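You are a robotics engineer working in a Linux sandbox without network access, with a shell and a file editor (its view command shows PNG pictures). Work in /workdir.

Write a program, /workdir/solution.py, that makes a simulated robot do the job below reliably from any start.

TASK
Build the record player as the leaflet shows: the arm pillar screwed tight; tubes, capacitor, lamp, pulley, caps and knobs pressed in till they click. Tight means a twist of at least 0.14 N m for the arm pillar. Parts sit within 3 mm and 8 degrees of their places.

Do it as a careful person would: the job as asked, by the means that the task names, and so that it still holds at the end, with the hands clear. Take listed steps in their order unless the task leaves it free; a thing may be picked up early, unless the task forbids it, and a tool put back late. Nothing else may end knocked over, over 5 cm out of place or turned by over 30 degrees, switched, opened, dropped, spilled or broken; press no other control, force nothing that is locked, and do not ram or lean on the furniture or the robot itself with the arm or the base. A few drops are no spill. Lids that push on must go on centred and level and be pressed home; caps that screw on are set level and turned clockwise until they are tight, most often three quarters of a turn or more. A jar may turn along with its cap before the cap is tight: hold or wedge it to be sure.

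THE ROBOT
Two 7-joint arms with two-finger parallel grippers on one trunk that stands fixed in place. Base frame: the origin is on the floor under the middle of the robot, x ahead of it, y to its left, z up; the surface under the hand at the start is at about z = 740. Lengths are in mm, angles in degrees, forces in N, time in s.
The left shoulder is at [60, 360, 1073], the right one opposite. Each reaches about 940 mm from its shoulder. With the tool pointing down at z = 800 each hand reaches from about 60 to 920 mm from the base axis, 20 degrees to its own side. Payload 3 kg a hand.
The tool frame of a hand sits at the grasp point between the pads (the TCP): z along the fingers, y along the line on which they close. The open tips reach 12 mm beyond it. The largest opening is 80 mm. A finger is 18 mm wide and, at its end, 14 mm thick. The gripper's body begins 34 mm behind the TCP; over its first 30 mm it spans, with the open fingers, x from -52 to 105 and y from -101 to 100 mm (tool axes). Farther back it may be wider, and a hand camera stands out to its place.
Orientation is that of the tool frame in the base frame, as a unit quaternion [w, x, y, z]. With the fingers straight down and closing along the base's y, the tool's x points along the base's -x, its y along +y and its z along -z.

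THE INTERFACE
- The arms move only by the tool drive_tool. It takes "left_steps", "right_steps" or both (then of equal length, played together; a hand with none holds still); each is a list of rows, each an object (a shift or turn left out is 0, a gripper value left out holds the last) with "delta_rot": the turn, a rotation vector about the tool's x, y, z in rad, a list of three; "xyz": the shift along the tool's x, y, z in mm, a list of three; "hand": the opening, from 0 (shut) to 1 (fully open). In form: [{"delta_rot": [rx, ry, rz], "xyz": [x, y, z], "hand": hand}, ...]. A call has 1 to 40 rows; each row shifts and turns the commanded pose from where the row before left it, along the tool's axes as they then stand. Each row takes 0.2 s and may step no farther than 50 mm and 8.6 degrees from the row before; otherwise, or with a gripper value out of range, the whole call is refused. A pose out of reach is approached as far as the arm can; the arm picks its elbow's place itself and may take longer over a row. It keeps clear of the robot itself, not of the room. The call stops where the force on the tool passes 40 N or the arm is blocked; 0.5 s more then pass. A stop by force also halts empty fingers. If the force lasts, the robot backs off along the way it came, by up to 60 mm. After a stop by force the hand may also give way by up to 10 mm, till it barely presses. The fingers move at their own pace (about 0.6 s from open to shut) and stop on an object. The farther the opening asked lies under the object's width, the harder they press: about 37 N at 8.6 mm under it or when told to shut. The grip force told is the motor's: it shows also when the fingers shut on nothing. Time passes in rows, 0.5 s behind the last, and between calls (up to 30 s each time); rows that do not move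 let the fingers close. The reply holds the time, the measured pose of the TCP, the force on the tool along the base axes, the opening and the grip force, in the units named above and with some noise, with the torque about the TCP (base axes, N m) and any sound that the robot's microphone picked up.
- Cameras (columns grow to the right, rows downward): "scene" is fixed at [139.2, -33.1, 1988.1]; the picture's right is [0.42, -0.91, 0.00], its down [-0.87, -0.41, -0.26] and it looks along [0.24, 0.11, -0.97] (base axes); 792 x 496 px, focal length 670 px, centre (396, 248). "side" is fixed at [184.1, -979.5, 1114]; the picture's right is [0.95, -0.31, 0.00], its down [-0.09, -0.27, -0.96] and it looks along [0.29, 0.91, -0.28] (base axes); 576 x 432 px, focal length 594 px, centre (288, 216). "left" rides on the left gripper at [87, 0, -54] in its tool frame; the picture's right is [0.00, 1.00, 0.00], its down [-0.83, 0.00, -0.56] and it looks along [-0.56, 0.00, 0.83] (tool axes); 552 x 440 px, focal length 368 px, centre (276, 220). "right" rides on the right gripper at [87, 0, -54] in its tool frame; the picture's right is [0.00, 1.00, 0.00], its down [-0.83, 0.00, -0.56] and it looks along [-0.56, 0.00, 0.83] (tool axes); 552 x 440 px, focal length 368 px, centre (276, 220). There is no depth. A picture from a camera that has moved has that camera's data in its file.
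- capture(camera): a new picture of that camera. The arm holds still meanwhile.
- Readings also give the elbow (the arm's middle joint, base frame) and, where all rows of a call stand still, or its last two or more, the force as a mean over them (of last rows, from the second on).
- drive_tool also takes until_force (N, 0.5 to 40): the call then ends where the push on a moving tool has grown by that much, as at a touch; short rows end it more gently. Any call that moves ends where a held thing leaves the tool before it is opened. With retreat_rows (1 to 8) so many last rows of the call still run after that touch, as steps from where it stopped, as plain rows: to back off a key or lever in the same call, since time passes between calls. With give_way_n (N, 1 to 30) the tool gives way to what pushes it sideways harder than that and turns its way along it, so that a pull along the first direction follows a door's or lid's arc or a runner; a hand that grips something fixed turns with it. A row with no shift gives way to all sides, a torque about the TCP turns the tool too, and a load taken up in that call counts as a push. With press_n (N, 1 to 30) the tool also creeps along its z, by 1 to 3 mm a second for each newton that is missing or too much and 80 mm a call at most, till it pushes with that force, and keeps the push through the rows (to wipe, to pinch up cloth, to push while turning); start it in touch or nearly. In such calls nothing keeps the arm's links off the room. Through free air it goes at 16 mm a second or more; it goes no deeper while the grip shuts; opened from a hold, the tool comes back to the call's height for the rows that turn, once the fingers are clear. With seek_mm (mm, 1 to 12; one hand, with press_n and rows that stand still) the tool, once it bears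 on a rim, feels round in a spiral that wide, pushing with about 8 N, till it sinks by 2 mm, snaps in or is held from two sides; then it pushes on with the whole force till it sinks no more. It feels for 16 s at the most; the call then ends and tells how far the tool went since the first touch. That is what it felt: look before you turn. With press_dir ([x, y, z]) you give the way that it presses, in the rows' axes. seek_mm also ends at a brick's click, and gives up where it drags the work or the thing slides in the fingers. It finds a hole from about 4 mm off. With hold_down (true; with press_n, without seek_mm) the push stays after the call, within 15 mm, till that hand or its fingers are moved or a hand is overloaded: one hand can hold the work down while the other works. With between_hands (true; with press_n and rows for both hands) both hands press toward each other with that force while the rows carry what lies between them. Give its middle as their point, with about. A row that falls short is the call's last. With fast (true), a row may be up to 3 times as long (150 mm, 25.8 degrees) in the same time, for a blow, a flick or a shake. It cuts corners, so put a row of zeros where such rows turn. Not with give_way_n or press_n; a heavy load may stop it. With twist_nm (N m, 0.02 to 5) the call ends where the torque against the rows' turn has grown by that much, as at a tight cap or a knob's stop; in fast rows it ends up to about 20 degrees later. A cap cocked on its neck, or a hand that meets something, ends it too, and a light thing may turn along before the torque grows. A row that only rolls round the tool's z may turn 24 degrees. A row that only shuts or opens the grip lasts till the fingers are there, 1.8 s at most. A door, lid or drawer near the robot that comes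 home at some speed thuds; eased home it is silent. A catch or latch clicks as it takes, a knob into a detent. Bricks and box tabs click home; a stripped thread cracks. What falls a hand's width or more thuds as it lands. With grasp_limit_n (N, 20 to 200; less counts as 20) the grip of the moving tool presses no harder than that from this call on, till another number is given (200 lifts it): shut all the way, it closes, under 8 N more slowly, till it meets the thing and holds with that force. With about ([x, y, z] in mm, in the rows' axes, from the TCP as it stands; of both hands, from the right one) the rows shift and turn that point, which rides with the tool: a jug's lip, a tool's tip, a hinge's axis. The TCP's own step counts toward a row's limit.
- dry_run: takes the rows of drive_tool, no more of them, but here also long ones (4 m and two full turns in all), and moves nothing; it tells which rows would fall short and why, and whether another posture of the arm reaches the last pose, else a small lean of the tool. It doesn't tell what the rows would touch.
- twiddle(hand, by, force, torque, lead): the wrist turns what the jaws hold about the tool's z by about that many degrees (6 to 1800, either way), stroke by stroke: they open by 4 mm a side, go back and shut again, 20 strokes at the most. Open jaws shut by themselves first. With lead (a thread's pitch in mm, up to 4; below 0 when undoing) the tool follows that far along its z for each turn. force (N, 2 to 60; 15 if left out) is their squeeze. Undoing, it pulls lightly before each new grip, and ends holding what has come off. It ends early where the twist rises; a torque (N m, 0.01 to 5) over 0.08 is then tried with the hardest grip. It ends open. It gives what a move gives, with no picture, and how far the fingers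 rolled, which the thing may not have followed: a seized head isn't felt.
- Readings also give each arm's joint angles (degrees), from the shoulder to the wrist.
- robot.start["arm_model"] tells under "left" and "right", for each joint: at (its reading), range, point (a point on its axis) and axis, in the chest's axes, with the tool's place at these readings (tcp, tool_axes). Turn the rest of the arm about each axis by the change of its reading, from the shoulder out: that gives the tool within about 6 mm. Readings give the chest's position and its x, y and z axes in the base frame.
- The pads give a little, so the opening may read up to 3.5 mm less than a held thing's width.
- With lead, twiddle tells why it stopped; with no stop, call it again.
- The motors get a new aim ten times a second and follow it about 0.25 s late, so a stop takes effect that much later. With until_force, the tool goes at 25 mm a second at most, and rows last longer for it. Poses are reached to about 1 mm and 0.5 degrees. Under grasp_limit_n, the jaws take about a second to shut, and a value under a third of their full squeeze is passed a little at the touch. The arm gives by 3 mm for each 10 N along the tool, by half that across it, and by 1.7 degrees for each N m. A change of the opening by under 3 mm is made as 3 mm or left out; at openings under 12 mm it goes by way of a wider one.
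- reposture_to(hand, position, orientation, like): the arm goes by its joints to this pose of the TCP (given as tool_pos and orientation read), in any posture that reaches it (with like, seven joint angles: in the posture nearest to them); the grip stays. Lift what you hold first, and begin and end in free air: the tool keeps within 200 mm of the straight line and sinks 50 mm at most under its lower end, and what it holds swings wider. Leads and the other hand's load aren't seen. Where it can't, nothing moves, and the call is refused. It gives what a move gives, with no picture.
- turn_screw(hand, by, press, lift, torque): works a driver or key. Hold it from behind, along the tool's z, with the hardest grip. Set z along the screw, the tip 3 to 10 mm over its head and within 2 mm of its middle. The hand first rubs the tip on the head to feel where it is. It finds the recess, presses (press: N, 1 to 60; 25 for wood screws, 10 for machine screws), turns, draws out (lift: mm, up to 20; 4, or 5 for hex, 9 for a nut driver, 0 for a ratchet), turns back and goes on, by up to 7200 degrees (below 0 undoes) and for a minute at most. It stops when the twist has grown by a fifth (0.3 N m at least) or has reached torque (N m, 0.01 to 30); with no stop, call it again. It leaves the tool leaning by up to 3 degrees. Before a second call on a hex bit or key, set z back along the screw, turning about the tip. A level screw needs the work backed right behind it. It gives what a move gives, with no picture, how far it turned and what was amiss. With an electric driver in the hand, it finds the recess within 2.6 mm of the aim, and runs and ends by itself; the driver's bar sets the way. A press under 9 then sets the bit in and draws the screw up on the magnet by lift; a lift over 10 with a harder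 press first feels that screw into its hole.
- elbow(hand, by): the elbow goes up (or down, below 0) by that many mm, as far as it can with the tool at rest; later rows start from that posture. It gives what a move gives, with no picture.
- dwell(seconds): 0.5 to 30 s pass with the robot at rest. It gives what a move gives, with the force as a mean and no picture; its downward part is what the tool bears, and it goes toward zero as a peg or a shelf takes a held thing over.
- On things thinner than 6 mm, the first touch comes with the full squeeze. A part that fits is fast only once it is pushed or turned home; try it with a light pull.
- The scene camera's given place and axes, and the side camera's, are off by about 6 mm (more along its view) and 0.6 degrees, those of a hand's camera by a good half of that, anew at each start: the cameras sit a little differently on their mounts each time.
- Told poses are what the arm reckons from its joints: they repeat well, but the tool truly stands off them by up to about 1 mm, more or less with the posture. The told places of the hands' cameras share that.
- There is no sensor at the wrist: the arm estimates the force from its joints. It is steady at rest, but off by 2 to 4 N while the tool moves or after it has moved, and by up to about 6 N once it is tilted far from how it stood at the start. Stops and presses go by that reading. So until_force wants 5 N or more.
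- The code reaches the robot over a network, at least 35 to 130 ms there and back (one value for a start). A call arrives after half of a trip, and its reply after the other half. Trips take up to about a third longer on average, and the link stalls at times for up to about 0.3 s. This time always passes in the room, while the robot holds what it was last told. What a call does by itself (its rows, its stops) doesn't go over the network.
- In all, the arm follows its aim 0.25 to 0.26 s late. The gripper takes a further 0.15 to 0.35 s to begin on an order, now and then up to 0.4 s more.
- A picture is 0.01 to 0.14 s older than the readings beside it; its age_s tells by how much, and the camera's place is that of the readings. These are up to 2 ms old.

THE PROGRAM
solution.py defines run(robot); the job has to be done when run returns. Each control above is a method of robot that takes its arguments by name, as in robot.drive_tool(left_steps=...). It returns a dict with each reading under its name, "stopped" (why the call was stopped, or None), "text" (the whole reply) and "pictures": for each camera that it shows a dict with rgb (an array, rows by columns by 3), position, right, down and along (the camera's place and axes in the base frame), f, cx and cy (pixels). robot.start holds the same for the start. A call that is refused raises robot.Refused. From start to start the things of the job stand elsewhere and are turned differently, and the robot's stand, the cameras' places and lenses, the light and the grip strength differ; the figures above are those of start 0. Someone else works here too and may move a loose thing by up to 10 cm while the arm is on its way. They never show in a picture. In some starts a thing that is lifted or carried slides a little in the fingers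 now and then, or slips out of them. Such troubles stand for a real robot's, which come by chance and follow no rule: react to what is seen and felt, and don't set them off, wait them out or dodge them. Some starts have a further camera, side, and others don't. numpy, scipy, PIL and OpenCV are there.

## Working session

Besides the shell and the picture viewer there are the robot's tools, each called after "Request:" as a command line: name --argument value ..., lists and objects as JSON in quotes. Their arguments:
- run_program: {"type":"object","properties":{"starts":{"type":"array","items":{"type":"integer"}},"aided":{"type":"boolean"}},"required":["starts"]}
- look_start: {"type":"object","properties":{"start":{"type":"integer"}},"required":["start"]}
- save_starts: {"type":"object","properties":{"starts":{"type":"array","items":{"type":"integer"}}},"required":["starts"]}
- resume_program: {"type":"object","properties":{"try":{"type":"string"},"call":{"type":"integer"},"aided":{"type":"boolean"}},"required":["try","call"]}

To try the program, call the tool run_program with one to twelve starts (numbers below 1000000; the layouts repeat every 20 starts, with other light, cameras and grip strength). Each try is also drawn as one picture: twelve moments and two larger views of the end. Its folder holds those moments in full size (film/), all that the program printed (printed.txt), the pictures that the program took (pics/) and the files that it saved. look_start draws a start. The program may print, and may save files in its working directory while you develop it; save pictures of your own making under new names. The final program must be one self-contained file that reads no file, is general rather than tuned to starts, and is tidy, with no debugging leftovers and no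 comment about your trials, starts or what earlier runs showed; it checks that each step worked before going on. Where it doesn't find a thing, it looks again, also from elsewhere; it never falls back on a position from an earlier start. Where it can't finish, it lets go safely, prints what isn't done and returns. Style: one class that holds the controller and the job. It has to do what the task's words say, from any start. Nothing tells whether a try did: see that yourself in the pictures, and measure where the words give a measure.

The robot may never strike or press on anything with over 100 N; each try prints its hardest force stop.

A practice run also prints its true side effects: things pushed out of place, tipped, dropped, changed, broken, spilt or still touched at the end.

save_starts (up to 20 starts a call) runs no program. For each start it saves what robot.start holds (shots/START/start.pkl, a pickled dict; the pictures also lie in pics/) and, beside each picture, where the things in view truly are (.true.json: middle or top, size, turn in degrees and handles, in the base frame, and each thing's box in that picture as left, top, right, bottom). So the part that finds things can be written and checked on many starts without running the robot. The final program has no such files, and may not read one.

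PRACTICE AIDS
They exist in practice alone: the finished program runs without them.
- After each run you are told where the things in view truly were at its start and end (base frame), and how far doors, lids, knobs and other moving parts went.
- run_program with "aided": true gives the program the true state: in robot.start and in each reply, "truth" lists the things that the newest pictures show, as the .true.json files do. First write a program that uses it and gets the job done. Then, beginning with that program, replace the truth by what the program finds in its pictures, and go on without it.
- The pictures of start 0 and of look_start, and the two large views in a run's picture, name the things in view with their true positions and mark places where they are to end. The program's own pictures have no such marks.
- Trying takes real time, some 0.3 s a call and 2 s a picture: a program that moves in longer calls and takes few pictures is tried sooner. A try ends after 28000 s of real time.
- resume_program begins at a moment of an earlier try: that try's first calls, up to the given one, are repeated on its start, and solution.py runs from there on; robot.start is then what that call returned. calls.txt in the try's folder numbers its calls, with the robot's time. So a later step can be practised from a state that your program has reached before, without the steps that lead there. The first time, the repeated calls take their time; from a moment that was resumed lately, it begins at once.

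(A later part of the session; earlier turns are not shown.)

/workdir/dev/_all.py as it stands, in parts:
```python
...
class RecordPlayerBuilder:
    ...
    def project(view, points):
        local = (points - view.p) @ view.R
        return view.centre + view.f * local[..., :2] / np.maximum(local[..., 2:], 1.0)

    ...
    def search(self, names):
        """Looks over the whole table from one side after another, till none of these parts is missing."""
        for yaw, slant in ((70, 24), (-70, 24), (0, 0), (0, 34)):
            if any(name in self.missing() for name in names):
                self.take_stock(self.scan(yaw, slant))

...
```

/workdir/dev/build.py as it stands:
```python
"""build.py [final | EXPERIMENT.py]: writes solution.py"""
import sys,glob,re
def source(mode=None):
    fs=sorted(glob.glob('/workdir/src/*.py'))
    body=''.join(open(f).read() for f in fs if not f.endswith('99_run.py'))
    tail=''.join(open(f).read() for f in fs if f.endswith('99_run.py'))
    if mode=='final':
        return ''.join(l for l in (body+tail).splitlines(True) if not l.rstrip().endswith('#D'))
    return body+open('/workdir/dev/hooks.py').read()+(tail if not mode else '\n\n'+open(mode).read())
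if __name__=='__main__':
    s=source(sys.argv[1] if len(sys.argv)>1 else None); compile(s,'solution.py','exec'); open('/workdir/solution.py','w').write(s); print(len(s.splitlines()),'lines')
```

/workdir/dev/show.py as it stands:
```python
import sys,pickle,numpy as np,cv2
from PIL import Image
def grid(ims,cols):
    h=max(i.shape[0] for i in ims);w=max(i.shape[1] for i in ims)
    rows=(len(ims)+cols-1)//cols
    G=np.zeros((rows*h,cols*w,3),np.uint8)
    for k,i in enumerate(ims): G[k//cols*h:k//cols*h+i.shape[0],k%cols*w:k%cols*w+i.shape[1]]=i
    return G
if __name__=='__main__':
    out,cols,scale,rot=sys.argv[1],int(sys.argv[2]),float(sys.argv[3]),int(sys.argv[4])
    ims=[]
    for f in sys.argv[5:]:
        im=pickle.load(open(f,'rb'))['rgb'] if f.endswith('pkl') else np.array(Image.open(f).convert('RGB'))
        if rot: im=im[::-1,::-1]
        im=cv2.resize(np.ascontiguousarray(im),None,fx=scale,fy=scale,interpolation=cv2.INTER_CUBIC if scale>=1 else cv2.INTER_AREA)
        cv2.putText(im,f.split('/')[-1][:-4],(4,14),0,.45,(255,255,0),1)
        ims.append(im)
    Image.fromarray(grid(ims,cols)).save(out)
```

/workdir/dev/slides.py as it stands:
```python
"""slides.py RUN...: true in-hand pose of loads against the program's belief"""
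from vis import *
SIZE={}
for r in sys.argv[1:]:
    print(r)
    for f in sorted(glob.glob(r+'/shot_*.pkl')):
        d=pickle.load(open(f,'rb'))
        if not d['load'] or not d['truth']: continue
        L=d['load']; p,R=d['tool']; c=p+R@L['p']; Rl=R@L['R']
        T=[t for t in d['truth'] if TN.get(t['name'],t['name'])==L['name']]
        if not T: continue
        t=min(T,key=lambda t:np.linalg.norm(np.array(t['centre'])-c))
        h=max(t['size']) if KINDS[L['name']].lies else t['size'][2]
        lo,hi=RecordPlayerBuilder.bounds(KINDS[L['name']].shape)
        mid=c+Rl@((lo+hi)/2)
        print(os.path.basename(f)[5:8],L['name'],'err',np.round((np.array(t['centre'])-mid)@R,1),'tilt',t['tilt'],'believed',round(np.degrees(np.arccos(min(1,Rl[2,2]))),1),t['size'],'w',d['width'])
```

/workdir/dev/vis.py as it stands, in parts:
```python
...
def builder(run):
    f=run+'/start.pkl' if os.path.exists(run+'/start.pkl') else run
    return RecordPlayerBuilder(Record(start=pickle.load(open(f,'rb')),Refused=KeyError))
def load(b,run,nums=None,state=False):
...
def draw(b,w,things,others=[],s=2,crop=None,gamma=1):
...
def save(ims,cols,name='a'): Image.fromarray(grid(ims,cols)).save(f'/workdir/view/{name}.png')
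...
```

```bash
cd /workdir && python dev/slides.py runs/020_start4 runs/020_start0 2>&1 | cut -c1-150
```

```text
runs/020_start4
037 bearing err [-0.4  0.2  0. ] tilt 0 believed 0.1 [22.0, 22.0, 21.0] w 21.1
038 bearing err [ 0.3  0.2 -0.3] tilt 0 believed 0.1 [22.0, 22.0, 21.0] w 21.1
039 bearing err [ 0.6 -0.2 -0.2] tilt 0 believed 0.1 [22.0, 22.0, 21.0] w 21.1
044 pulley err [1.2 0.2 0.3] tilt 0 believed 0.0 [16.0, 16.0, 18.0] w 14.9
045 pulley err [0.8 0.4 0.8] tilt 0 believed 0.1 [16.0, 16.0, 18.0] w 14.9
046 pulley err [ 0.7  0.2 -1. ] tilt 0 believed 0.2 [16.0, 16.0, 18.0] w 14.9
051 idler wheel err [ 0.8  0.6 -0.4] tilt 0 believed 0.3 [41.0, 41.0, 11.0] w 40.1
052 idler wheel err [ 1.1 -0.4  0. ] tilt 0 believed 0.4 [41.0, 41.0, 11.0] w 40.1
053 idler wheel err [ 0.9 -0.5 -0.9] tilt 0 believed 0.2 [41.0, 41.0, 11.0] w 40.1
058 platter err [-0.   0.3 -0.8] tilt 0 believed 0.2 [175.0, 175.0, 40.0] w 38.0
059 platter err [0.4 0.3 0.1] tilt 0 believed 0.2 [175.0, 175.0, 40.0] w 38.0
060 platter err [-0.2 -0.1 -0.1] tilt 0 believed 0.2 [175.0, 175.0, 40.0] w 38.0
065 spindle cap err [0.7 0.2 0.1] tilt 0 believed 0.1 [32.0, 32.0, 16.0] w 30.8
066 spindle cap err [0.8 0.7 0. ] tilt 0 believed 0.1 [32.0, 32.0, 16.0] w 30.8
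067 spindle cap err [ 1.2  0.2 -0.1] tilt 0 believed 0.5 [32.0, 32.0, 16.0] w 30.6
074 capacitor err [0.3 0.2 0.2] tilt 0 believed 0.2 [32.0, 32.0, 57.0] w 31.1
075 capacitor err [ 1.1 -0.2  0.1] tilt 0 believed 0.2 [32.0, 32.0, 57.0] w 31.1
076 capacitor err [ 0.5 -0.2  0.6] tilt 0 believed 0.4 [32.0, 32.0, 57.0] w 31.0
079 tube err [ 0.2 -0.3  0.1] tilt 93 believed 94.0 [31.0, 31.0, 73.0] w 29.2
082 tube err [ 0.2 -0.4 -0.7] tilt 1 believed 0.2 [31.0, 31.0, 73.0] w 25.9
083 tube err [-0.1 -0.3  0.6] tilt 1 believed 0.4 [31.0, 31.0, 73.0] w 25.9
084 tube err [-0.1 -0.2 -0.3] tilt 0 believed 0.5 [31.0, 31.0, 73.0] w 25.9
087 tube err [-0.5 -0.3 -0.4] tilt 93 believed 93.9 [31.0, 31.0, 73.0] w 29.2
090 tube err [ 1.3  0.1 -0.6] tilt 1 believed 0.2 [31.0, 31.0, 73.0] w 26.3
091 tube err [ 1.2  0.  -0.9] tilt 1 believed 0.2 [31.0, 31.0, 73.0] w 26.3
092 tube err [ 0.5 -0.4 -0.9] tilt 0 believed 0.1 [31.0, 31.0, 73.0] w 26.1
095 lamp err [ 0.5  0.3 -0.4] tilt 0 believed 0.2 [18.0, 18.0, 24.0] w 16.6
096 lamp err [ 1.3 -0.  -0.4] tilt 0 believed 0.1 [18.0, 18.0, 24.0] w 16.6
097 lamp err [ 0.6  0.4 -0.2] tilt 0 believed 0.4 [18.0, 18.0, 24.0] w 16.6
103 transformer err [1.  0.  0.1] tilt 0 believed 0.2 [40.0, 34.0, 40.0] w 34.0
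104 transformer err [ 1.5 -0.2 -0.1] tilt 0 believed 0.1 [40.0, 34.0, 40.0] w 34.0
105 transformer err [ 1.4  0.1 -0.3] tilt 0 believed 0.2 [40.0, 34.0, 40.0] w 34.0
115 control knob err [ 0.2 -0.9 -0.2] tilt 0 believed 0.2 [23.0, 23.0, 18.0] w 22.1
116 control knob err [ 0.7 -0.6  0.1] tilt 0 believed 0.1 [23.0, 23.0, 18.0] w 22.1
117 control knob err [13.9  0.3 -5.7] tilt 0 believed 0.2 [23.0, 23.0, 18.0] w 22.1
122 control knob err [-0.  -0.4  0.6] tilt 0 believed 0.1 [23.0, 23.0, 18.0] w 22.1
123 control knob err [ 0.4 -0.5  0.2] tilt 0 believed 0.2 [23.0, 23.0, 18.0] w 22.1
124 control knob err [ 0.1 -0.2  0.4] tilt 0 believed 0.1 [23.0, 23.0, 18.0] w 22.1
128 control knob err [ 0.9 -0.6  0. ] tilt 0 believed 0.1 [23.0, 23.0, 18.0] w 22.1
129 control knob err [ 0.8 -0.4  0.2] tilt 0 believed 0.2 [23.0, 23.0, 18.0] w 22.1
130 control knob err [ 1.  -0.5 -0.2] tilt 0 believed 0.3 [23.0, 23.0, 18.0] w 22.0
133 arm pillar err [ 1.4  0.6 -0.3] tilt 1 believed 0.2 [27.0, 27.0, 60.0] w 25.9
134 arm pillar err [12.4 -0.3 -8.6] tilt 90 believed 89.8 [27.0, 27.0, 60.0] w 25.9
140 arm pillar err [ 1.3 -0.4 -0.1] tilt 0 believed 0.2 [27.0, 27.0, 60.0] w 26.1
141 arm pillar err [ 0.4 -0.3 -0.3] tilt 0 believed 0.2 [27.0, 27.0, 60.0] w 26.1
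142 arm pillar err [ 0.9 -0.1  0.2] tilt 0 believed 0.4 [27.0, 27.0, 60.0] w 26.1
150 arm rest err [ 1.4 -0.2  0.3] tilt 0 believed 0.2 [26.0, 14.0, 44.0] w 14.0
151 arm rest err [1.1 0.4 0.4] tilt 0 believed 0.2 [26.0, 14.0, 44.0] w 14.0
152 arm rest err [ 0.6 -0.3  0.2] tilt 0 believed 0.4 [26.0, 14.0, 44.0] w 14.0
157 tone arm err [ 0.5  0.1 -0. ] tilt 0 believed 0.1 [24.0, 218.0, 26.0] w 11.2
158 tone arm err [ 0.1 -0.9 -0.2] tilt 0 believed 0.2 [24.0, 218.0, 26.0] w 11.2
159 tone arm err [0.4 0.  0.2] tilt 0 believed 0.0 [24.0, 218.0, 26.0] w 11.2
164 counterweight err [ 0.8 -0.1 -0.5] tilt 0 believed 0.1 [24.0, 24.0, 15.0] w 22.5
165 counterweight err [ 0.8  0.  -0.5] tilt 0 believed 0.1 [24.0, 24.0, 15.0] w 22.5
166 counterweight err [ 0.6  0.3 -0.2] tilt 2 believed 0.0 [24.0, 24.0, 15.0] w 21.8
176 counterweight err [ 0.4 -0.1  0.4] tilt 2 believed 0.2 [24.0, 24.0, 15.0] w 23.0
177 counterweight err [ 0.5 -0.7  0.8] tilt 1 believed 0.1 [24.0, 24.0, 15.0] w 23.0
178 counterweight err [-0.3 -0.  -0.2] tilt 4 believed 0.3 [24.0, 24.0, 15.0] w 22.9
runs/020_start0
037 bearing err [ 0.2 -1.2  0. ] tilt 0 believed 0.2 [22.0, 22.0, 21.0] w 20.6
038 bearing err [ 0.1 -0.3  0.6] tilt 1 believed 0.3 [22.0, 22.0, 21.0] w 20.6
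039 bearing err [ 0.6 -1.2 -0.3] tilt 0 believed 0.2 [22.0, 22.0, 21.0] w 20.2
044 pulley err [-0.9 -1.   0.2] tilt 0 believed 0.2 [16.0, 16.0, 18.0] w 14.8
045 pulley err [-0.6 -0.3  0.7] tilt 0 believed 0.1 [16.0, 16.0, 18.0] w 14.8
046 pulley err [-0.8 -0.4  0.1] tilt 0 believed 0.1 [16.0, 16.0, 18.0] w 15.0
049 idler wheel err [ 0.4 -0.3 -0.3] tilt 0 believed 0.1 [41.0, 41.0, 11.0] w 40.0
050 idler wheel err [-0.6 -0.2 -0. ] tilt 0 believed 0.1 [41.0, 41.0, 11.0] w 40.0
051 idler wheel err [-0.3 -0.8 -0.7] tilt 0 believed 0.2 [41.0, 41.0, 11.0] w 40.0
060 platter err [ 0.4 -0.9  0.6] tilt 0 believed 0.2 [175.0, 175.0, 40.0] w 37.9
061 platter err [-0.1 -0.3  0.8] tilt 0 believed 0.3 [175.0, 175.0, 40.0] w 37.9
062 platter err [-0.4 -1.3  0.2] tilt 0 believed 0.2 [175.0, 175.0, 40.0] w 37.9
067 spindle cap err [ 0.2 -0.2  0.9] tilt 0 believed 0.2 [32.0, 32.0, 16.0] w 30.4
068 spindle cap err [ 0.2 -0.3  0.9] tilt 0 believed 0.4 [32.0, 32.0, 16.0] w 30.4
069 spindle cap err [-0.1 -0.6  1.1] tilt 0 believed 0.1 [32.0, 32.0, 16.0] w 30.4
072 capacitor err [ 0.   0.3 -0.3] tilt 0 believed 0.3 [32.0, 32.0, 57.0] w 30.9
073 capacitor err [ 2.6  0.4 -2.8] tilt 90 believed 90.0 [32.0, 32.0, 57.0] w 30.9
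078 capacitor err [-0.8  0.2 -0.3] tilt 0 believed 0.3 [32.0, 32.0, 57.0] w 31.1
079 capacitor err [ 6.1 -0.  -6.2] tilt 90 believed 89.8 [32.0, 32.0, 57.0] w 31.1
084 capacitor err [0.6 0.4 1.1] tilt 1 believed 0.2 [32.0, 32.0, 57.0] w 30.9
085 capacitor err [0.9 1.2 1.4] tilt 0 believed 0.2 [32.0, 32.0, 57.0] w 30.9
086 capacitor err [0.2 0.8 1.1] tilt 1 believed 1.4 [32.0, 32.0, 57.0] w 30.9
089 tube err [-0.8 -0.5  0.5] tilt 1 believed 0.3 [31.0, 31.0, 73.0] w 25.8
090 tube err [-1.   0.4 -0. ] tilt 1 believed 0.2 [31.0, 31.0, 73.0] w 25.8
091 tube err [-1.5 -0.1 -0.1] tilt 0 believed 0.1 [31.0, 31.0, 73.0] w 25.8
096 tube err [-0.9 -0.2 -0.1] tilt 1 believed 0.0 [31.0, 31.0, 73.0] w 25.8
097 tube err [-1.   0.2  0. ] tilt 1 believed 0.0 [31.0, 31.0, 73.0] w 25.8
098 tube err [-1.2 -0.1  0.5] tilt 0 believed 0.2 [31.0, 31.0, 73.0] w 25.8
103 lamp err [-1.   0.3  1.3] tilt 0 believed 0.2 [18.0, 18.0, 24.0] w 16.3
104 lamp err [-1.1 -0.1  0.6] tilt 1 believed 0.3 [18.0, 18.0, 24.0] w 16.3
105 lamp err [-1.1  0.6  0.4] tilt 1 believed 0.3 [18.0, 18.0, 24.0] w 16.3
111 transformer err [-0.2 -0.6  0.2] tilt 0 believed 0.2 [40.0, 34.0, 40.0] w 34.0
112 transformer err [-1.  -0.8  0.2] tilt 0 believed 0.2 [40.0, 34.0, 40.0] w 34.0
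113 transformer err [-1.1 -1.1  0.4] tilt 0 believed 0.3 [40.0, 34.0, 40.0] w 34.0
123 control knob err [ 0.6 -1.   1.2] tilt 0 believed 0.1 [23.0, 23.0, 18.0] w 21.8
124 control knob err [ 1.  -0.6  1.1] tilt 0 believed 0.1 [23.0, 23.0, 18.0] w 21.8
125 control knob err [ 0.8 -0.6  0.9] tilt 0 believed 0.1 [23.0, 23.0, 18.0] w 21.8
128 control knob err [-34.3 -33.5  81.6] tilt 0 believed 0.2 [23.0, 23.0, 18.0] w 21.9
129 control knob err [-29.1 -33.6  26.7] tilt 0 believed 0.2 [23.0, 23.0, 18.0] w 21.9
130 control knob err [-27.6 -33.4  -1.6] tilt 0 believed 0.1 [23.0, 23.0, 18.0] w 21.9
133 arm pillar err [0.9 0.1 0.4] tilt 0 believed 0.2 [27.0, 27.0, 60.0] w 25.8
134 arm pillar err [0.6 0.6 0.6] tilt 0 believed 0.2 [27.0, 27.0, 60.0] w 25.8
135 arm pillar err [-0.1 -0.   1. ] tilt 0 believed 0.2 [27.0, 27.0, 60.0] w 25.8
142 arm pillar err [ 3.3 -1.3 -3.2] tilt 0 believed 0.3 [27.0, 27.0, 60.0] w 26.5
143 arm pillar err [-0.1  0.9  0.3] tilt 0 believed 0.2 [27.0, 27.0, 60.0] w 26.5
148 arm pillar err [ 0.6 -0.3  0.4] tilt 0 believed 0.3 [27.0, 27.0, 60.0] w 26.2
149 arm pillar err [-0.5 -1.   0.5] tilt 1 believed 0.3 [27.0, 27.0, 60.0] w 26.2
150 arm pillar err [ 0.2 -0.6  0.4] tilt 0 believed 0.3 [27.0, 27.0, 60.0] w 26.0
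158 arm rest err [0.1 0.1 0.5] tilt 0 believed 0.3 [26.0, 14.0, 44.0] w 13.9
159 arm rest err [ 0.7 -0.2  0.8] tilt 0 believed 0.1 [26.0, 14.0, 44.0] w 13.9
160 arm rest err [-0.1  0.1  0.2] tilt 0 believed 0.0 [26.0, 14.0, 44.0] w 13.9
165 tone arm err [0.  0.1 1. ] tilt 1 believed 0.2 [24.0, 218.0, 26.0] w 11.1
166 tone arm err [-0.1 -0.1  0.6] tilt 0 believed 0.4 [24.0, 218.0, 26.0] w 11.1
167 tone arm err [-0.3 -0.2  0.6] tilt 0 believed 0.2 [24.0, 218.0, 26.0] w 11.1
172 counterweight err [ 0.7  0.3 -0.4] tilt 0 believed 0.2 [24.0, 24.0, 15.0] w 23.0
173 counterweight err [ 0.5  0.7 -0.1] tilt 0 believed 0.2 [24.0, 24.0, 15.0] w 23.0
174 counterweight err [0.7 0.4 0.1] tilt 2 believed 0.2 [24.0, 24.0, 15.0] w 22.8
184 counterweight err [ 0.6 -0.6 -0.3] tilt 1 believed 0.3 [24.0, 24.0, 15.0] w 21.8
185 counterweight err [0.5 0.3 0.4] tilt 1 believed 0.1 [24.0, 24.0, 15.0] w 21.8
186 counterweight err [1.  0.2 0.1] tilt 1 believed 0.2 [24.0, 24.0, 15.0] w 21.8
196 counterweight err [ 1.4 -0.4 -0. ] tilt 1 believed 0.2 [24.0, 24.0, 15.0] w 21.8
197 counterweight err [ 0.9 -0.7  0.2] tilt 0 believed 0.4 [24.0, 24.0, 15.0] w 21.8
198 counterweight err [ 1.3 -0.1  0.5] tilt 2 believed 0.4 [24.0, 24.0, 15.0] w 21.8
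208 counterweight err [0.  0.4 1. ] tilt 2 believed 0.2 [24.0, 24.0, 15.0] w 23.1
209 counterweight err [-0.1 -0.1 -0. ] tilt 1 believed 0.4 [24.0, 24.0, 15.0] w 23.1
210 counterweight err [ 0.2 -0.1  0.3] tilt 3 believed 0.3 [24.0, 24.0, 15.0] w 23.1
220 counterweight err [-1.  -0.5  1. ] tilt 2 believed 0.1 [24.0, 24.0, 15.0] w 23.3
221 counterweight err [-1.  -0.2  0.8] tilt 2 believed 0.0 [24.0, 24.0, 15.0] w 23.3
222 counterweight err [-0.7 -0.6 -0.2] tilt 6 believed 0.2 [24.0, 24.0, 15.0] w 23.1
232 counterweight err [0.2 0.4 0.4] tilt 1 believed 0.1 [24.0, 24.0, 15.0] w 21.8
233 counterweight err [ 0.9 -0.   0.9] tilt 1 believed 0.0 [24.0, 24.0, 15.0] w 21.8
234 counterweight err [0.8 0.1 0.3] tilt 6 believed 0.4 [24.0, 24.0, 15.0] w 21.8
244 counterweight err [ 0.4  0.4 -0.4] tilt 1 believed 0.3 [24.0, 24.0, 15.0] w 23.0
245 counterweight err [ 0.9 -0.6  0.1] tilt 1 believed 0.4 [24.0, 24.0, 15.0] w 23.0
246 counterweight err [ 0.6 -0.   0.1] tilt 2 believed 0.1 [24.0, 24.0, 15.0] w 23.0
256 counterweight err [ 1.2 -0.2  0.7] tilt 2 believed 0.0 [24.0, 24.0, 15.0] w 23.1
257 counterweight err [ 1.  -0.3  1.3] tilt 2 believed 0.0 [24.0, 24.0, 15.0] w 23.1
258 counterweight err [ 0.4 -0.2  0.2] tilt 6 believed 0.3 [24.0, 24.0, 15.0] w 23.0
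268 counterweight err [0.5 0.  0.9] tilt 1 believed 0.2 [24.0, 24.0, 15.0] w 23.3
269 counterweight err [0.2 0.2 1.2] tilt 1 believed 0.0 [24.0, 24.0, 15.0] w 23.3
270 counterweight err [0.5 0.5 0.1] tilt 6 believed 0.4 [24.0, 24.0, 15.0] w 23.3
280 counterweight err [ 0.1 -0.2  0.3] tilt 1 believed 0.2 [24.0, 24.0, 15.0] w 23.3
281 counterweight err [ 0.2 -0.5  0.1] tilt 1 believed 0.3 [24.0, 24.0, 15.0] w 23.3
282 counterweight err [ 0.8 -0.9 -0.1] tilt 6 believed 0.1 [24.0, 24.0, 15.0] w 23.3
292 counterweight err [ 0.9 -0.2  0.3] tilt 1 believed 0.1 [24.0, 24.0, 15.0] w 23.3
293 counterweight err [ 1.1 -0.1 -0.2] tilt 1 believed 0.1 [24.0, 24.0, 15.0] w 23.3
294 counterweight err [ 1.   0.1 -0.4] tilt 6 believed 0.2 [24.0, 24.0, 15.0] w 23.1
304 counterweight err [ 0.3 -0.   0.1] tilt 1 believed 0.2 [24.0, 24.0, 15.0] w 22.6
305 counterweight err [-0.1 -0.4  0.9] tilt 1 believed 0.3 [24.0, 24.0, 15.0] w 22.6
306 counterweight err [-0.4 -0.   0.2] tilt 3 believed 0.3 [24.0, 24.0, 15.0] w 22.4
316 counterweight err [0.3 0.4 0.8] tilt 1 believed 0.1 [24.0, 24.0, 15.0] w 23.3
317 counterweight err [-0.5  0.3  0.2] tilt 1 believed 0.1 [24.0, 24.0, 15.0] w 23.3
318 counterweight err [0.4 0.3 0.2] tilt 6 believed 0.5 [24.0, 24.0, 15.0] w 23.3
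328 counterweight err [0.  0.1 1.3] tilt 2 believed 0.3 [24.0, 24.0, 15.0] w 23.3
329 counterweight err [ 0.1 -0.4  0.9] tilt 2 believed 0.4 [24.0, 24.0, 15.0] w 23.3
330 counterweight err [-0.8 -0.3  1.2] tilt 5 believed 0.3 [24.0, 24.0, 15.0] w 23.1
```

```bash
cd /workdir && for s in 0 1 2 5; do echo == $s; grep -n "TROUBLE\|   !" runs/020_start$s/log.txt | grep -v counterweight | cut -c1-190; awk '/ slide /{ if ($(NF-4)+0>=0) print }' runs/020_start$s/log.txt | python3 -c "
import sys,re
for l in sys.stdin:
    m=re.search(r'slide ([a-z ]+) ([\d.]+) ([-\d.]+) \[(.*?)\]',l)
    if m and float(m.group(3))>0.04: print(l.strip())
"; done; python dev/slides.py runs/020_start1 runs/020_start2 runs/020_start5 2>&1 | python3 -c "
import sys,re
for l in sys.stdin:
    m=re.search(r'err \[(.*?)\] tilt (\d+) believed ([\d.]+)',l)
    if not m: print(l.strip()); continue
    e=[float(x) for x in m.group(1).split()]
    if max(map(abs,e))>1.9 or abs(float(m.group(2))-float(m.group(3)))>2.5: print(l.strip())
"
```

```text
== 0
70:[55 297 448s] TROUBLE platter the platter isn't where it was
106:[72 431 664s] TROUBLE capacitor the capacitor has slid in the fingers
107:[72 431 664s] TROUBLE capacitor there is no clear way for the arm
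117:[78 478 743s] TROUBLE capacitor the capacitor has slid in the fingers
130:[85 538 851s]    ! drive_tool stopped in row 1 (left hand): it sank and bears again, or is held from two sides; the commanded pose is now the measured one ['press_n', 'press_dir', 'seek_
258:[137 1046 1675s] TROUBLE arm pillar the arm pillar isn't on its seat
267:[142 1079 1723s] TROUBLE arm pillar the arm pillar has slid in the fingers
[72 431 664s] slide capacitor 0.6 0.15 [-2.9  3.5  1.5] 30.9
[78 478 743s] slide capacitor 0.69 0.11 [-8.3  3.   0.8] 31.1
[79 483 752s] slide capacitor 0.67 0.05 [-0.1 -0.2 -5.2] 31.1
[84 525 822s] slide capacitor 0.64 0.07 [-3.6  3.  -0.6] 30.9
[142 1079 1723s] slide arm pillar 0.62 0.14 [-1.2  3.2  3.8] 26.5
[149 1129 1805s] slide arm pillar 0.51 0.06 [ 4.8 -5.8 -7.3] 26.2
[220 1674 2668s] slide counterweight 0.75 0.05 [ 2.8 -0.  -1.3] 23.3
[221 1677 2674s] slide counterweight 0.84 0.07 [ 2.4  0.  -1.1] 23.3
[328 2497 3826s] slide counterweight 0.84 0.07 [ 2.6  0.  -3. ] 23.3
== 1
68:[55 301 443s] TROUBLE platter the platter isn't where it was
74:[59 315 469s] TROUBLE platter the platter isn't where it was
80:[63 330 496s] TROUBLE platter the platter isn't where it was
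86:[67 343 520s] TROUBLE platter the platter isn't where it was
92:[71 357 547s] TROUBLE platter the platter isn't where it was
98:[75 371 572s] TROUBLE platter the platter isn't where it was
104:[79 388 603s] TROUBLE platter the platter isn't where it was
110:[83 405 636s] TROUBLE platter the platter isn't where it was
116:[87 419 663s] TROUBLE platter the platter isn't where it was
122:[91 437 699s] TROUBLE platter the platter isn't where it was
128:[95 455 735s] TROUBLE platter the platter isn't where it was
164:[111 584 950s]    ! reposture_to stopped (right hand): the held thing left the tool; the commanded pose is now the measured one heard: thud ['hand', 'position', 'orientation', 'like']
165:[111 584 950s] TROUBLE capacitor the capacitor slipped out of the fingers
170:[149 717 1110s] TROUBLE capacitor there is no way to take the capacitor
173:[151 723 1146s] TROUBLE capacitor there is no way to take the capacitor
176:[153 729 1181s] TROUBLE capacitor there is no way to take the capacitor
179:[155 734 1215s] TROUBLE capacitor there is no way to take the capacitor
182:[157 740 1250s] TROUBLE capacitor there is no way to take the capacitor
185:[159 745 1285s] TROUBLE capacitor there is no way to take the capacitor
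188:[161 751 1320s] TROUBLE capacitor there is no way to take the capacitor
191:[163 756 1354s] TROUBLE capacitor there is no way to take the capacitor
194:[165 762 1389s] TROUBLE capacitor there is no way to take the capacitor
197:[167 768 1424s] TROUBLE capacitor there is no way to take the capacitor
200:[169 774 1459s] TROUBLE capacitor there is no way to take the capacitor
203:[171 782 1498s] TROUBLE capacitor there is no way to take the capacitor
206:[173 791 1539s] TROUBLE capacitor there is no way to take the capacitor
== 2
23:[36 134 222s] TROUBLE bearing the bearing isn't where it was
111:[73 453 737s]    ! drive_tool stopped in row 1 (right hand): it sank and bears again, or is held from two sides; the commanded pose is now the measured one ['press_n', 'press_dir', 'seek
192:[108 771 1263s] TROUBLE control knob the control knob has slid in the fingers
370:[196 1485 2468s]    ! drive_tool None heard: pop []
[88 593 986s] slide lamp 0.7 0.06 [-0.   1.7  1.6] 16.4
[103 722 1184s] slide speed knob 0.82 0.05 [-0.1  0.1  0.5] 25.8
[108 771 1263s] slide control knob 0.53 0.11 [ 8.8  7.4 -5.9] 22.1
[109 776 1270s] slide control knob 0.57 0.08 [ 2.2  0.8 -2.2] 22.1
[125 921 1504s] slide arm pillar 0.81 0.1 [-0.1 -0.4  3.8] 25.9
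== 5
43:[43 198 302s] TROUBLE pulley the pulley isn't where it was
51:[47 228 344s]    ! drive_tool stopped in row 5 (left hand): the held thing left the tool; the commanded pose is now the measured one []
52:[47 228 344s] TROUBLE pulley the pulley slipped out of the fingers
55:[49 234 350s] TROUBLE pulley there is no way to take the pulley
58:[51 240 386s] TROUBLE pulley there is no way to take the pulley
61:[53 246 423s] TROUBLE pulley there is no way to take the pulley
64:[55 252 459s] TROUBLE pulley there is no way to take the pulley
67:[57 258 496s] TROUBLE pulley there is no way to take the pulley
70:[59 264 532s] TROUBLE pulley there is no way to take the pulley
73:[61 270 569s] TROUBLE pulley there is no way to take the pulley
76:[63 276 605s] TROUBLE pulley there is no way to take the pulley
79:[65 282 642s] TROUBLE pulley there is no way to take the pulley
82:[67 288 678s] TROUBLE pulley there is no way to take the pulley
85:[69 294 715s] TROUBLE pulley there is no way to take the pulley
88:[71 300 751s] TROUBLE pulley there is no way to take the pulley
runs/020_start1
runs/020_start2
050 pulley err [ 1.1  0.1 -2.7] tilt 0 believed 0.3 [16.0, 16.0, 18.0] w 15.3
109 control knob err [12.6  0.4 -5. ] tilt 0 believed 0.1 [23.0, 23.0, 18.0] w 22.1
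120 control knob err [-35.9  34.   79.8] tilt 0 believed 0.1 [23.0, 23.0, 18.0] w 22.0
121 control knob err [-30.8  34.2  27.3] tilt 0 believed 0.1 [23.0, 23.0, 18.0] w 22.0
122 control knob err [-26.9  33.4  -5.3] tilt 0 believed 0.3 [23.0, 23.0, 18.0] w 21.6
125 arm pillar err [ 2.9 -0.  -1.9] tilt 0 believed 0.1 [27.0, 27.0, 60.0] w 25.9
153 counterweight err [ 0.8 -0.2 -0.8] tilt 7 believed 0.4 [24.0, 24.0, 15.0] w 21.8
177 counterweight err [ 0.3  0.2 -0.7] tilt 5 believed 0.1 [24.0, 24.0, 15.0] w 21.8
189 counterweight err [ 0.6  0.  -0.2] tilt 5 believed 0.0 [24.0, 24.0, 15.0] w 21.8
196 pivot cap err [ 0.1  0.1 -3. ] tilt 1 believed 0.5 [22.0, 22.0, 17.0] w 20.6
runs/020_start5
```

```bash
cd /workdir && sed -n 157,168p runs/020_start1/log.txt | cut -c1-200; sed -n 578,586p runs/020_start1/calls.txt; sed -n 44,54p runs/020_start5/log.txt | cut -c1-200;  sed -n 224,230p runs/020_start5/calls.txt; cat > dev/t.py <<'E'
from vis import *
for r,ns,name in (('runs/020_start1',(110,111,112,113,140,150),'capacitor'),('runs/020_start5',(42,43,44,45,46,47,48,49),'motor pulley')):
    for n in ns:
        f=glob.glob(f'{r}/shot_{n:03d}_*')[0]; d=pickle.load(open(f,'rb'))
        print(n,d['tag'],d['tool'][0],[(t['centre'],t['tilt']) for t in d['truth'] or [] if t['name']==name], [t['p'] for t in d['things'] if t['name']=='chassis'])
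E
python dev/t.py; ls runs/020_start1/film
```

```text
[108 553 899s]     press 24 [-0.  -0.7 -0.3] F [-6.2  4.4 23.1] w 30.8 heard: snap
[108 554 900s]     after [-0.  -0.7 -0.3] F [-6.1  4.4 23. ] w 30.8
[109 559 907s] PLAN capacitor right 3.18 pitch -45.0 [-2.5  0.  27. ] 31.6 [8. 8.] seat
[110 565 921s] recheck capacitor 0.5 0.55 [-0.3  0.1  0. ] -0.45 2
[111 568 928s] recheck capacitor 0.46 0.52 [0.5 1.5 0. ] 0.14 2
[111 580 942s] at grasp [ 0.2  0.6 -0.2] [-0.1 -0.1  0.1]
[111 581 944s] grip 31.2 31.6 [3.9 2.4 1.4]
[111 584 950s]    ! reposture_to stopped (right hand): the held thing left the tool; the commanded pose is now the measured one heard: thud ['hand', 'position', 'orientation', 'like']
[111 584 950s] TROUBLE capacitor the capacitor slipped out of the fingers
[113 592 959s] stock 2 missing ['capacitor']
[131 654 1034s] stock 18 missing ['capacitor']
[149 717 1110s] found capacitor [ 961.8 -272.2  756.5] [-1.  0.  0.] 0.61
578 939.7 s drive_tool
579 941.3 s drive_tool
580 942.3 s drive_tool
581 944.0 s drive_tool
582 945.7 s drive_tool
583 947.3 s drive_tool
584 949.7 s reposture_to
585 951.5 s reposture_to
586 953.1 s reposture_to
[45 206 312s] found pulley [430.  536.5 740.1] [0. 0. 1.] 0.66
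[45 206 312s] stock 2 missing []
[45 206 312s] PLAN pulley left 1.69 pitch 15.0 [ 0.  0. 17.] 15.8 [8. 8.] seat
[46 210 320s] recheck pulley 0.69 0.88 [-0.  -0.1  0. ] -0.0 1
[47 213 326s] recheck pulley 0.71 0.94 [-0.1  0.2  0. ] -0.0 1
[47 225 340s] at grasp [-0.7  0.3 -0.6] [-0.1  0.   0.4]
[47 226 341s] grip 14.8 15.8 [-0.9 -1.   0.3]
[47 228 344s]    ! drive_tool stopped in row 5 (left hand): the held thing left the tool; the commanded pose is now the measured one []
[47 228 344s] TROUBLE pulley the pulley slipped out of the fingers
[49 234 350s] found pulley [446.8 502.  748. ] [-1.  0.  0.] 0.49
[49 234 350s] stock 2 missing []
224 338.9 s drive_tool
225 339.9 s drive_tool
226 341.1 s drive_tool
227 342.9 s drive_tool
228 344.2 s drive_tool
229 345.8 s reposture_to
230 346.8 s drive_tool
110 recheck_pick [ 672.6 -553.4  844. ] [([673.0, -554.0, 756.0], 90)] [array([574.92, -50.4 , 802.46])]
111 recheck_pick [ 672.4 -553.7  788.9] [([673.0, -554.0, 756.0], 90)] [array([574.92, -50.4 , 802.46])]
112 look_at_look_twice [ 671.4  -16.1 1016.6] [([977.0, -296.0, 758.0], 94)] [array([574.92, -50.4 , 802.46])]
113 look_at_look_twice [ 672.7  -15.3 1016.3] [([977.0, -296.0, 758.0], 94)] [array([574.92, -50.4 , 802.46])]
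140 look_at_scan [ 554.8   67.6 1056.2] [([977.0, -296.0, 758.0], 94)] [array([574.92, -50.4 , 802.46])]
150 look_at_look_twice [ 813.2 -294.   970.1] [([977.0, -296.0, 758.0], 94)] [array([574.92, -50.4 , 802.46])]
42 recheck_pick [372.7 531.6 842. ] [([373.0, 533.0, 749.0], 0)] [array([575.04, 100.13, 802.07])]
43 recheck_pick [374.  532.3 786.6] [([430.0, 536.0, 749.0], 0)] [array([575.04, 100.13, 802.07])]
44 look_at_look_twice [371.3 530.3 948. ] [([430.0, 536.0, 749.0], 0)] [array([575.04, 100.13, 802.07])]
45 look_at_look_twice [371.1 532.9 947.9] [([430.0, 536.0, 749.0], 0)] [array([575.04, 100.13, 802.07])]
46 recheck_pick [430.  536.1 842. ] [([430.0, 536.0, 749.0], 0)] [array([575.04, 100.13, 802.07])]
47 recheck_pick [429.8 536.4 787.7] [([430.0, 536.0, 749.0], 0)] [array([575.04, 100.13, 802.07])]
48 look_at_look_twice [428.  535.  947.8] [([444.0, 510.0, 748.0], 90)] [array([575.04, 100.13, 802.07])]
49 look_at_look_twice [428.6 537.8 947.9] [([444.0, 510.0, 748.0], 90)] [array([575.04, 100.13, 802.07])]
00_0s.png
01_47s.png
02_82s.png
03_135s.png
04_241s.png
05_378s.png
06_524s.png
07_719s.png
08_885s.png
09_1088s.png
10_1281s.png
11_1586s.png
```

View /workdir/runs/020_start1/film.png

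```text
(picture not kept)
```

```bash
cd /workdir && ls runs | tr '\n' ' '; python dev/slides.py runs/01[4-9]_* 2>&1 | python3 -c "
import sys,re
for l in sys.stdin:
    m=re.search(r'err \[(.*?)\] tilt (\d+) believed ([\d.]+)',l)
    if not m: print(l.strip()[:150]); continue
    e=[float(x) for x in m.group(1).split()]
    if max(map(abs,e))>1.9 or abs(float(m.group(2))-float(m.group(3)))>2.5: print(l.strip())
" | head -70; sed -n '/PLAN arm pillar/,/twiddle/p' runs/020_start2/log.txt | cut -c1-170 | head -12; ls runs/020_start{3,6,7,8,9,10,11} | head -30
```

```text
002_start0 003_start0 004_start0 005_start0 006_start0 006_start1 006_start2 006_start3 006_start4 006_start5 006_start6 006_start7 006_start8 006_start9 007_start0 008_start0 008_start1 008_start10 008_start2 008_start3 008_start4 008_start5 008_start6 008_start7 008_start8 008_start9 009_start0 009_start1 009_start2 009_start3 009_start4 009_start5 009_start6 009_start7 009_start8 009_start9 010_start10 010_start11 010_start12 010_start13 010_start14 010_start15 010_start16 010_start17 010_start18 010_start19 011_start2 012_start2 013_start7 014_start10 014_start7 014_start8 015_start10 016_start10 017_start10 018_start15 018_start16 018_start7 018_start8 019_start8 020_start0 020_start1 020_start11 020_start12 020_start2 020_start3 020_start4 020_start5 020_start6 020_start7 020_start8 020_start9 runs/014_start10
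Traceback (most recent call last):
File "/workdir/dev/slides.py", line 8, in <module>
if not d['load'] or not d['truth']: continue
~^^^^^^^^^
KeyError: 'truth'
[122 892 1458s] PLAN arm pillar left 4.57 pitch 60.0 [ 5.  0. 25.] 26.8 [8. 8.] seat
[123 897 1468s] recheck arm pillar 0.61 0.7 [0.3 0.2 0. ] 0.66 1
[124 900 1475s] recheck arm pillar 0.53 0.65 [ 1.8 -1.7  0. ] -0.19 1
[124 912 1490s] at grasp [-0.5  0.4  0.7] [0.  0.  0.1]
[124 913 1492s] grip 25.9 26.8 [-0.8 -2.3 -0.9]
[125 921 1504s] slide arm pillar 0.81 0.1 [-0.1 -0.4  3.8] 25.9
[126 924 1510s] slide arm pillar 0.77 0.0 [ 0.  0. -0.] 25.9
[126 924 1510s] seat 0.94 [0.  0.  0.2]
[126 933 1521s]     down 8.3 False [-0.6  0.   8. ] F [-0.9 -1.5  1.7] w 25.9
[126 934 1522s]     down 5.0 False [-0.5 -0.2  5. ] F [-3.2 -0.6  1.7] w 25.9
[126 935 1524s]     down -2.0 True [-0.5 -0.2  5. ] F [-0.2  0.   2.8] w 25.9
[126 936 1527s]     press 12 [-0.3 -0.2  5. ] F [-5.6  2.2 11.7] w 25.9
runs/020_start11:
calls.txt
film
film.png
pics
printed.txt
shot_001_survey_get_bearings.pkl
shot_002_survey_get_bearings.pkl
shot_003_survey_get_bearings.pkl
shot_004_survey_get_bearings.pkl
shot_005_survey_get_bearings.pkl
shot_006_survey_get_bearings.pkl
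shot_007_survey_get_bearings.pkl
shot_008_survey_get_bearings.pkl
shot_009_look_at_calibrate.pkl
shot_010_look_at_calibrate.pkl
shot_011_look_at_calibrate.pkl
shot_012_look_at_calibrate.pkl
shot_013_look_at_calibrate.pkl
shot_014_look_at_calibrate.pkl
shot_015_look_at_calibrate.pkl
shot_016_look_at_calibrate.pkl
shot_017_look_at_calibrate.pkl
shot_018_look_at_calibrate.pkl
shot_019_look_at_scan.pkl
shot_020_look_at_scan.pkl
shot_021_look_at_scan.pkl
shot_022_look_at_scan.pkl
shot_023_look_at_scan.pkl
shot_024_look_at_scan.pklls: cannot access 'runs/020_start10': No such file or directory
```

```bash
cd /workdir && for r in runs/01[4-9]_*; do echo "== $r $(ls $r | grep -c shot_)"; grep -ih "slid\|left the tool\|slip" $r/printed.txt $r/log.txt 2>/dev/null | cut -c1-170 | head -8; done; ls dev; ls runs/018_start15 | head -60 | tail -30 | tr '\n' ' '
```

```text
== runs/014_start10 5
== runs/014_start7 5
== runs/014_start8 5
== runs/015_start10 2
== runs/016_start10 0
== runs/017_start10 0
== runs/018_start15 91
== runs/018_start16 102
== runs/018_start7 27
== runs/018_start8 84
== runs/019_start8 2
_all.py
base.py
build.py
colours.py
crops.py
deckfit.py
e1.py
e2.py
e3.py
e4.py
e5.py
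e6.py
e7.py
e8.py
e9.py
edit.py
fast.py
findtest.py
geo.py
hand.py
hooks.py
inhand.py
kin.py
montage.py
partcrops.py
partfit.py
plantest.py
rechecktest.py
rect.py
shapefit.py
show.py
slides.py
slidetest.py
src_v1
t.py
t10.py
t2.py
truths.pkl
vis.py
why.py
shot_025_recheck_pick.pkl shot_026_recheck_pick.pkl shot_027_insert_install.pkl shot_028_insert_install.pkl shot_029_insert_install.pkl shot_030_insert_install.pkl shot_031_recheck_pick.pkl shot_032_recheck_pick.pkl shot_033_insert_install.pkl shot_034_insert_install.pkl shot_035_insert_install.pkl shot_036_insert_install.pkl shot_037_recheck_pick.pkl shot_038_recheck_pick.pkl shot_039_insert_install.pkl shot_040_insert_install.pkl shot_041_insert_install.pkl shot_042_insert_install.pkl shot_043_recheck_pick.pkl shot_044_recheck_pick.pkl shot_045_insert_install.pkl shot_046_insert_install.pkl shot_047_insert_install.pkl shot_048_insert_install.pkl shot_049_recheck_pick.pkl shot_050_recheck_pick.pkl shot_051_insert_install.pkl shot_052_insert_install.pkl shot_053_insert_install.pkl shot_054_insert_install.pkl 
```

```bash
cd /workdir && cat dev/slidetest.py | head -40; for s in 15 16 7 8; do echo "== $s"; cut -c1-160 runs/018_start$s/printed.txt | tail -12; done; cat dev/inhand.py | head -30
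```

```text
from inhand import *
def slide(self, arm, view):
    part, others = self.carried(arm), self.things() + [view.fingers]
    slopes = [cv2.Sobel(cv2.GaussianBlur(view.rgb, (0, 0), 0.8), -1, *order, scale=0.25) / view.smooth for order in ((1, 0), (0, 1))]
    away = unit(arm.R @ ((part.p + part.R @ np.mean(self.bounds(part.shape),0) - view.p) @ arm.R * [1, 0, 1]))
    basis = np.array([away, 0.3 * np.cross(away, arm.R[:, 1])])
    def scores(shift, reach, grain):
        moved = copy(part); moved.p = part.p + shift
        edges = self.edges(view, moved, others, 5)
        grid = np.stack(np.meshgrid(np.arange(-reach, reach + .01, grain), np.arange(-reach, reach + .01, grain*0.3)/0.3, indexing='ij'), -1) @ basis
        pixels = self.project(view, edges.points[:, None] + grid.reshape(-1, 3))
        gx, gy = (self.sample(s, pixels) for s in slopes)
        nx, ny = edges.normals.T[:, :, None, None]
        across, along = np.linalg.norm(gx*nx+gy*ny, axis=-1), np.linalg.norm(gy*nx-gx*ny, axis=-1)
        sc = (np.clip((across - along)/SAT, 0, 1)**POW * self.in_frame(view, pixels)).sum(0)/(len(pixels)+5)
        return sc.reshape(grid.shape[:2]), grid + shift
    sc, grid = scores(np.zeros(3), 13, 1.0)
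    peaks = np.argwhere(sc == ndimage.maximum_filter(sc, (5, 9)))
    peaks = sorted(map(tuple, peaks), key=lambda c: -sc[c])[:5]
    found = []
    for start in [np.zeros(3)] + [grid[c] for c in peaks]:
        s, g = scores(start, 1.2, 0.4); c = np.unravel_index(s.argmax(), s.shape); found.append((s[c], g[c]))
    return found, basis
SAT=float(os.environ.get('SAT',.3)); POW=float(os.environ.get('POW',.7))
if __name__=='__main__':
  rng=np.random.default_rng(0); R={}
  for r in sys.argv[1:]:
    for nm,n in firsts(r):
      b=builder(r); w0,*rest=load(b,r,[n],True); true=copy(w0.arm.load)
      for k in (0,1):
        W=load(b,r,[n+k],True)
        if not W or not W[0].arm.load: continue
        w=W[0]; arm=w.arm
        for mag in (0,4,9):
            a=rng.uniform(0,6.28); d=mag*np.array([np.cos(a),0,np.sin(a)]); arm.load=copy(true); arm.load.p=true.p-d
            F,basis=slide(b,arm,w); best=max(F,key=lambda f:f[0]); e=best[1]-arm.R@d
            rival=max([f[0] for f in F if np.linalg.norm(f[1]-best[1])>3]+[0])
            R.setdefault(nm,[]).append((mag,e@basis[0],e@basis[1]/.3,best[0],best[0]-F[0][0],best[0]-rival,n+k,int(r.split('start')[1])))
  for nm,v in R.items():
    v=np.array(v); print('%-14s n%3d along %5.1f +-%4.1f across %5.1f +-%4.1f score %.2f..%.2f margin min %.2f; gain at 0: max %.2f, at 4: min %.2f'%(nm,len(v),np.median(v[:,1]),np.median(np.abs(v[:,1]-np.median(v[:,1])))*1.5,np.median(v[:,2]),np.median(np.abs(v[:,2]-np.median(v[:,2])))*1.5,v[:,3].min(),v[:,3].max(),v[:,5].min(),v[v[:,0]==0,4].max(),v[v[:,0]==4,4].min()),
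== 15
TROUBLE arm pillar the arm pillar isn't where it was
TROUBLE tone arm the tone arm isn't where it was
== 16
TROUBLE spindle cap the spindle cap isn't where it was
TROUBLE lamp the fingers met something beside the lamp
TROUBLE transformer there is no clear way for the arm
== 7
TROUBLE spindle cap the hand met something on its way down
== 8
TROUBLE tube there is no clear way for the arm
TROUBLE arm pillar the hand met something on its way down
TROUBLE tone arm the tone arm isn't where it was
from vis import *
def firsts(r):
    """first in-hand shots (grasp geometry only)"""
    out=[];last=None
    for f in sorted(glob.glob(r+'/shot_*.pkl')):
        d=pickle.load(open(f,'rb'))
        if d['load'] and not last: out.append((d['load']['name'],int(os.path.basename(f).split('_')[1])))
        last=d['load']
    return out
if __name__=='__main__':
    names=sys.argv[1].split(','); ims=[]
    for name in names:
      k=0
      for r in sys.argv[2:]:
        b=builder(r)
        for nm,n in firsts(r):
            if nm==name and k<2:
                k+=1
                w=load(b,r,[n],True)[0]; part=b.carried(w.arm)
                c=b.project(w,part.p+part.R@np.mean(b.bounds(part.shape),0))
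                for things in ([],[part]):
                    im=draw(b,w,things,b.things(),s=3,gamma=.8)
                    ims.append(cv2.getRectSubPix(im,(470,470),(float(round(c[0]*3)),float(round(min(c[1]*3,1320-235))))))
    save(ims,4)
```

```bash
cd /workdir && cat > dev/t.py <<'E'
from vis import *
r='runs/020_start4'; b=builder(r); ims=[]
for n in (160,161,156,165):
    w=load(b,r,[n],True)[0]
    t=[t for t in b.loose if t.name=='tone arm'][0]
    c=b.project(w,t.p+t.R@[0,10,5]) if n!=156 else b.project(w,t.p+t.R@[0,0,5])
    for things in ([],[t]):
        im=draw(b,w,things,[x for x in b.things() if x is not t],s=3,gamma=.8)
        ims.append(cv2.getRectSubPix(im,(620,420),(float(round(c[0]*3)),float(round(c[1]*3)))))
    print([x for x in w.d['truth'] if x['name']=='tone arm'], t.p)
save(ims,2)
E
python dev/t.py
```

```text
[{'name': 'tone arm', 'centre': [627.0, -71.0, 851.0], 'size': [24.0, 218.0, 26.0], 'yaw': -90.0, 'tilt': 0, 'foot_top_z': [838.0, 864.0]}] [687.23 -71.95 838.  ]
[{'name': 'tone arm', 'centre': [627.0, -71.0, 851.0], 'size': [24.0, 218.0, 26.0], 'yaw': -90.0, 'tilt': 0, 'foot_top_z': [838.0, 864.0]}] [687.23 -71.95 838.  ]
[{'name': 'tone arm', 'centre': [568.0, -272.0, 753.0], 'size': [24.0, 218.0, 26.0], 'yaw': -90.0, 'tilt': 0, 'foot_top_z': [740.0, 766.0]}] [ 627.08 -271.57  740.  ]
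[{'name': 'tone arm', 'centre': [627.0, -71.0, 851.0], 'size': [24.0, 218.0, 26.0], 'yaw': -90.0, 'tilt': 0, 'foot_top_z': [838.0, 864.0]}] [687.23 -71.95 838.  ]
```

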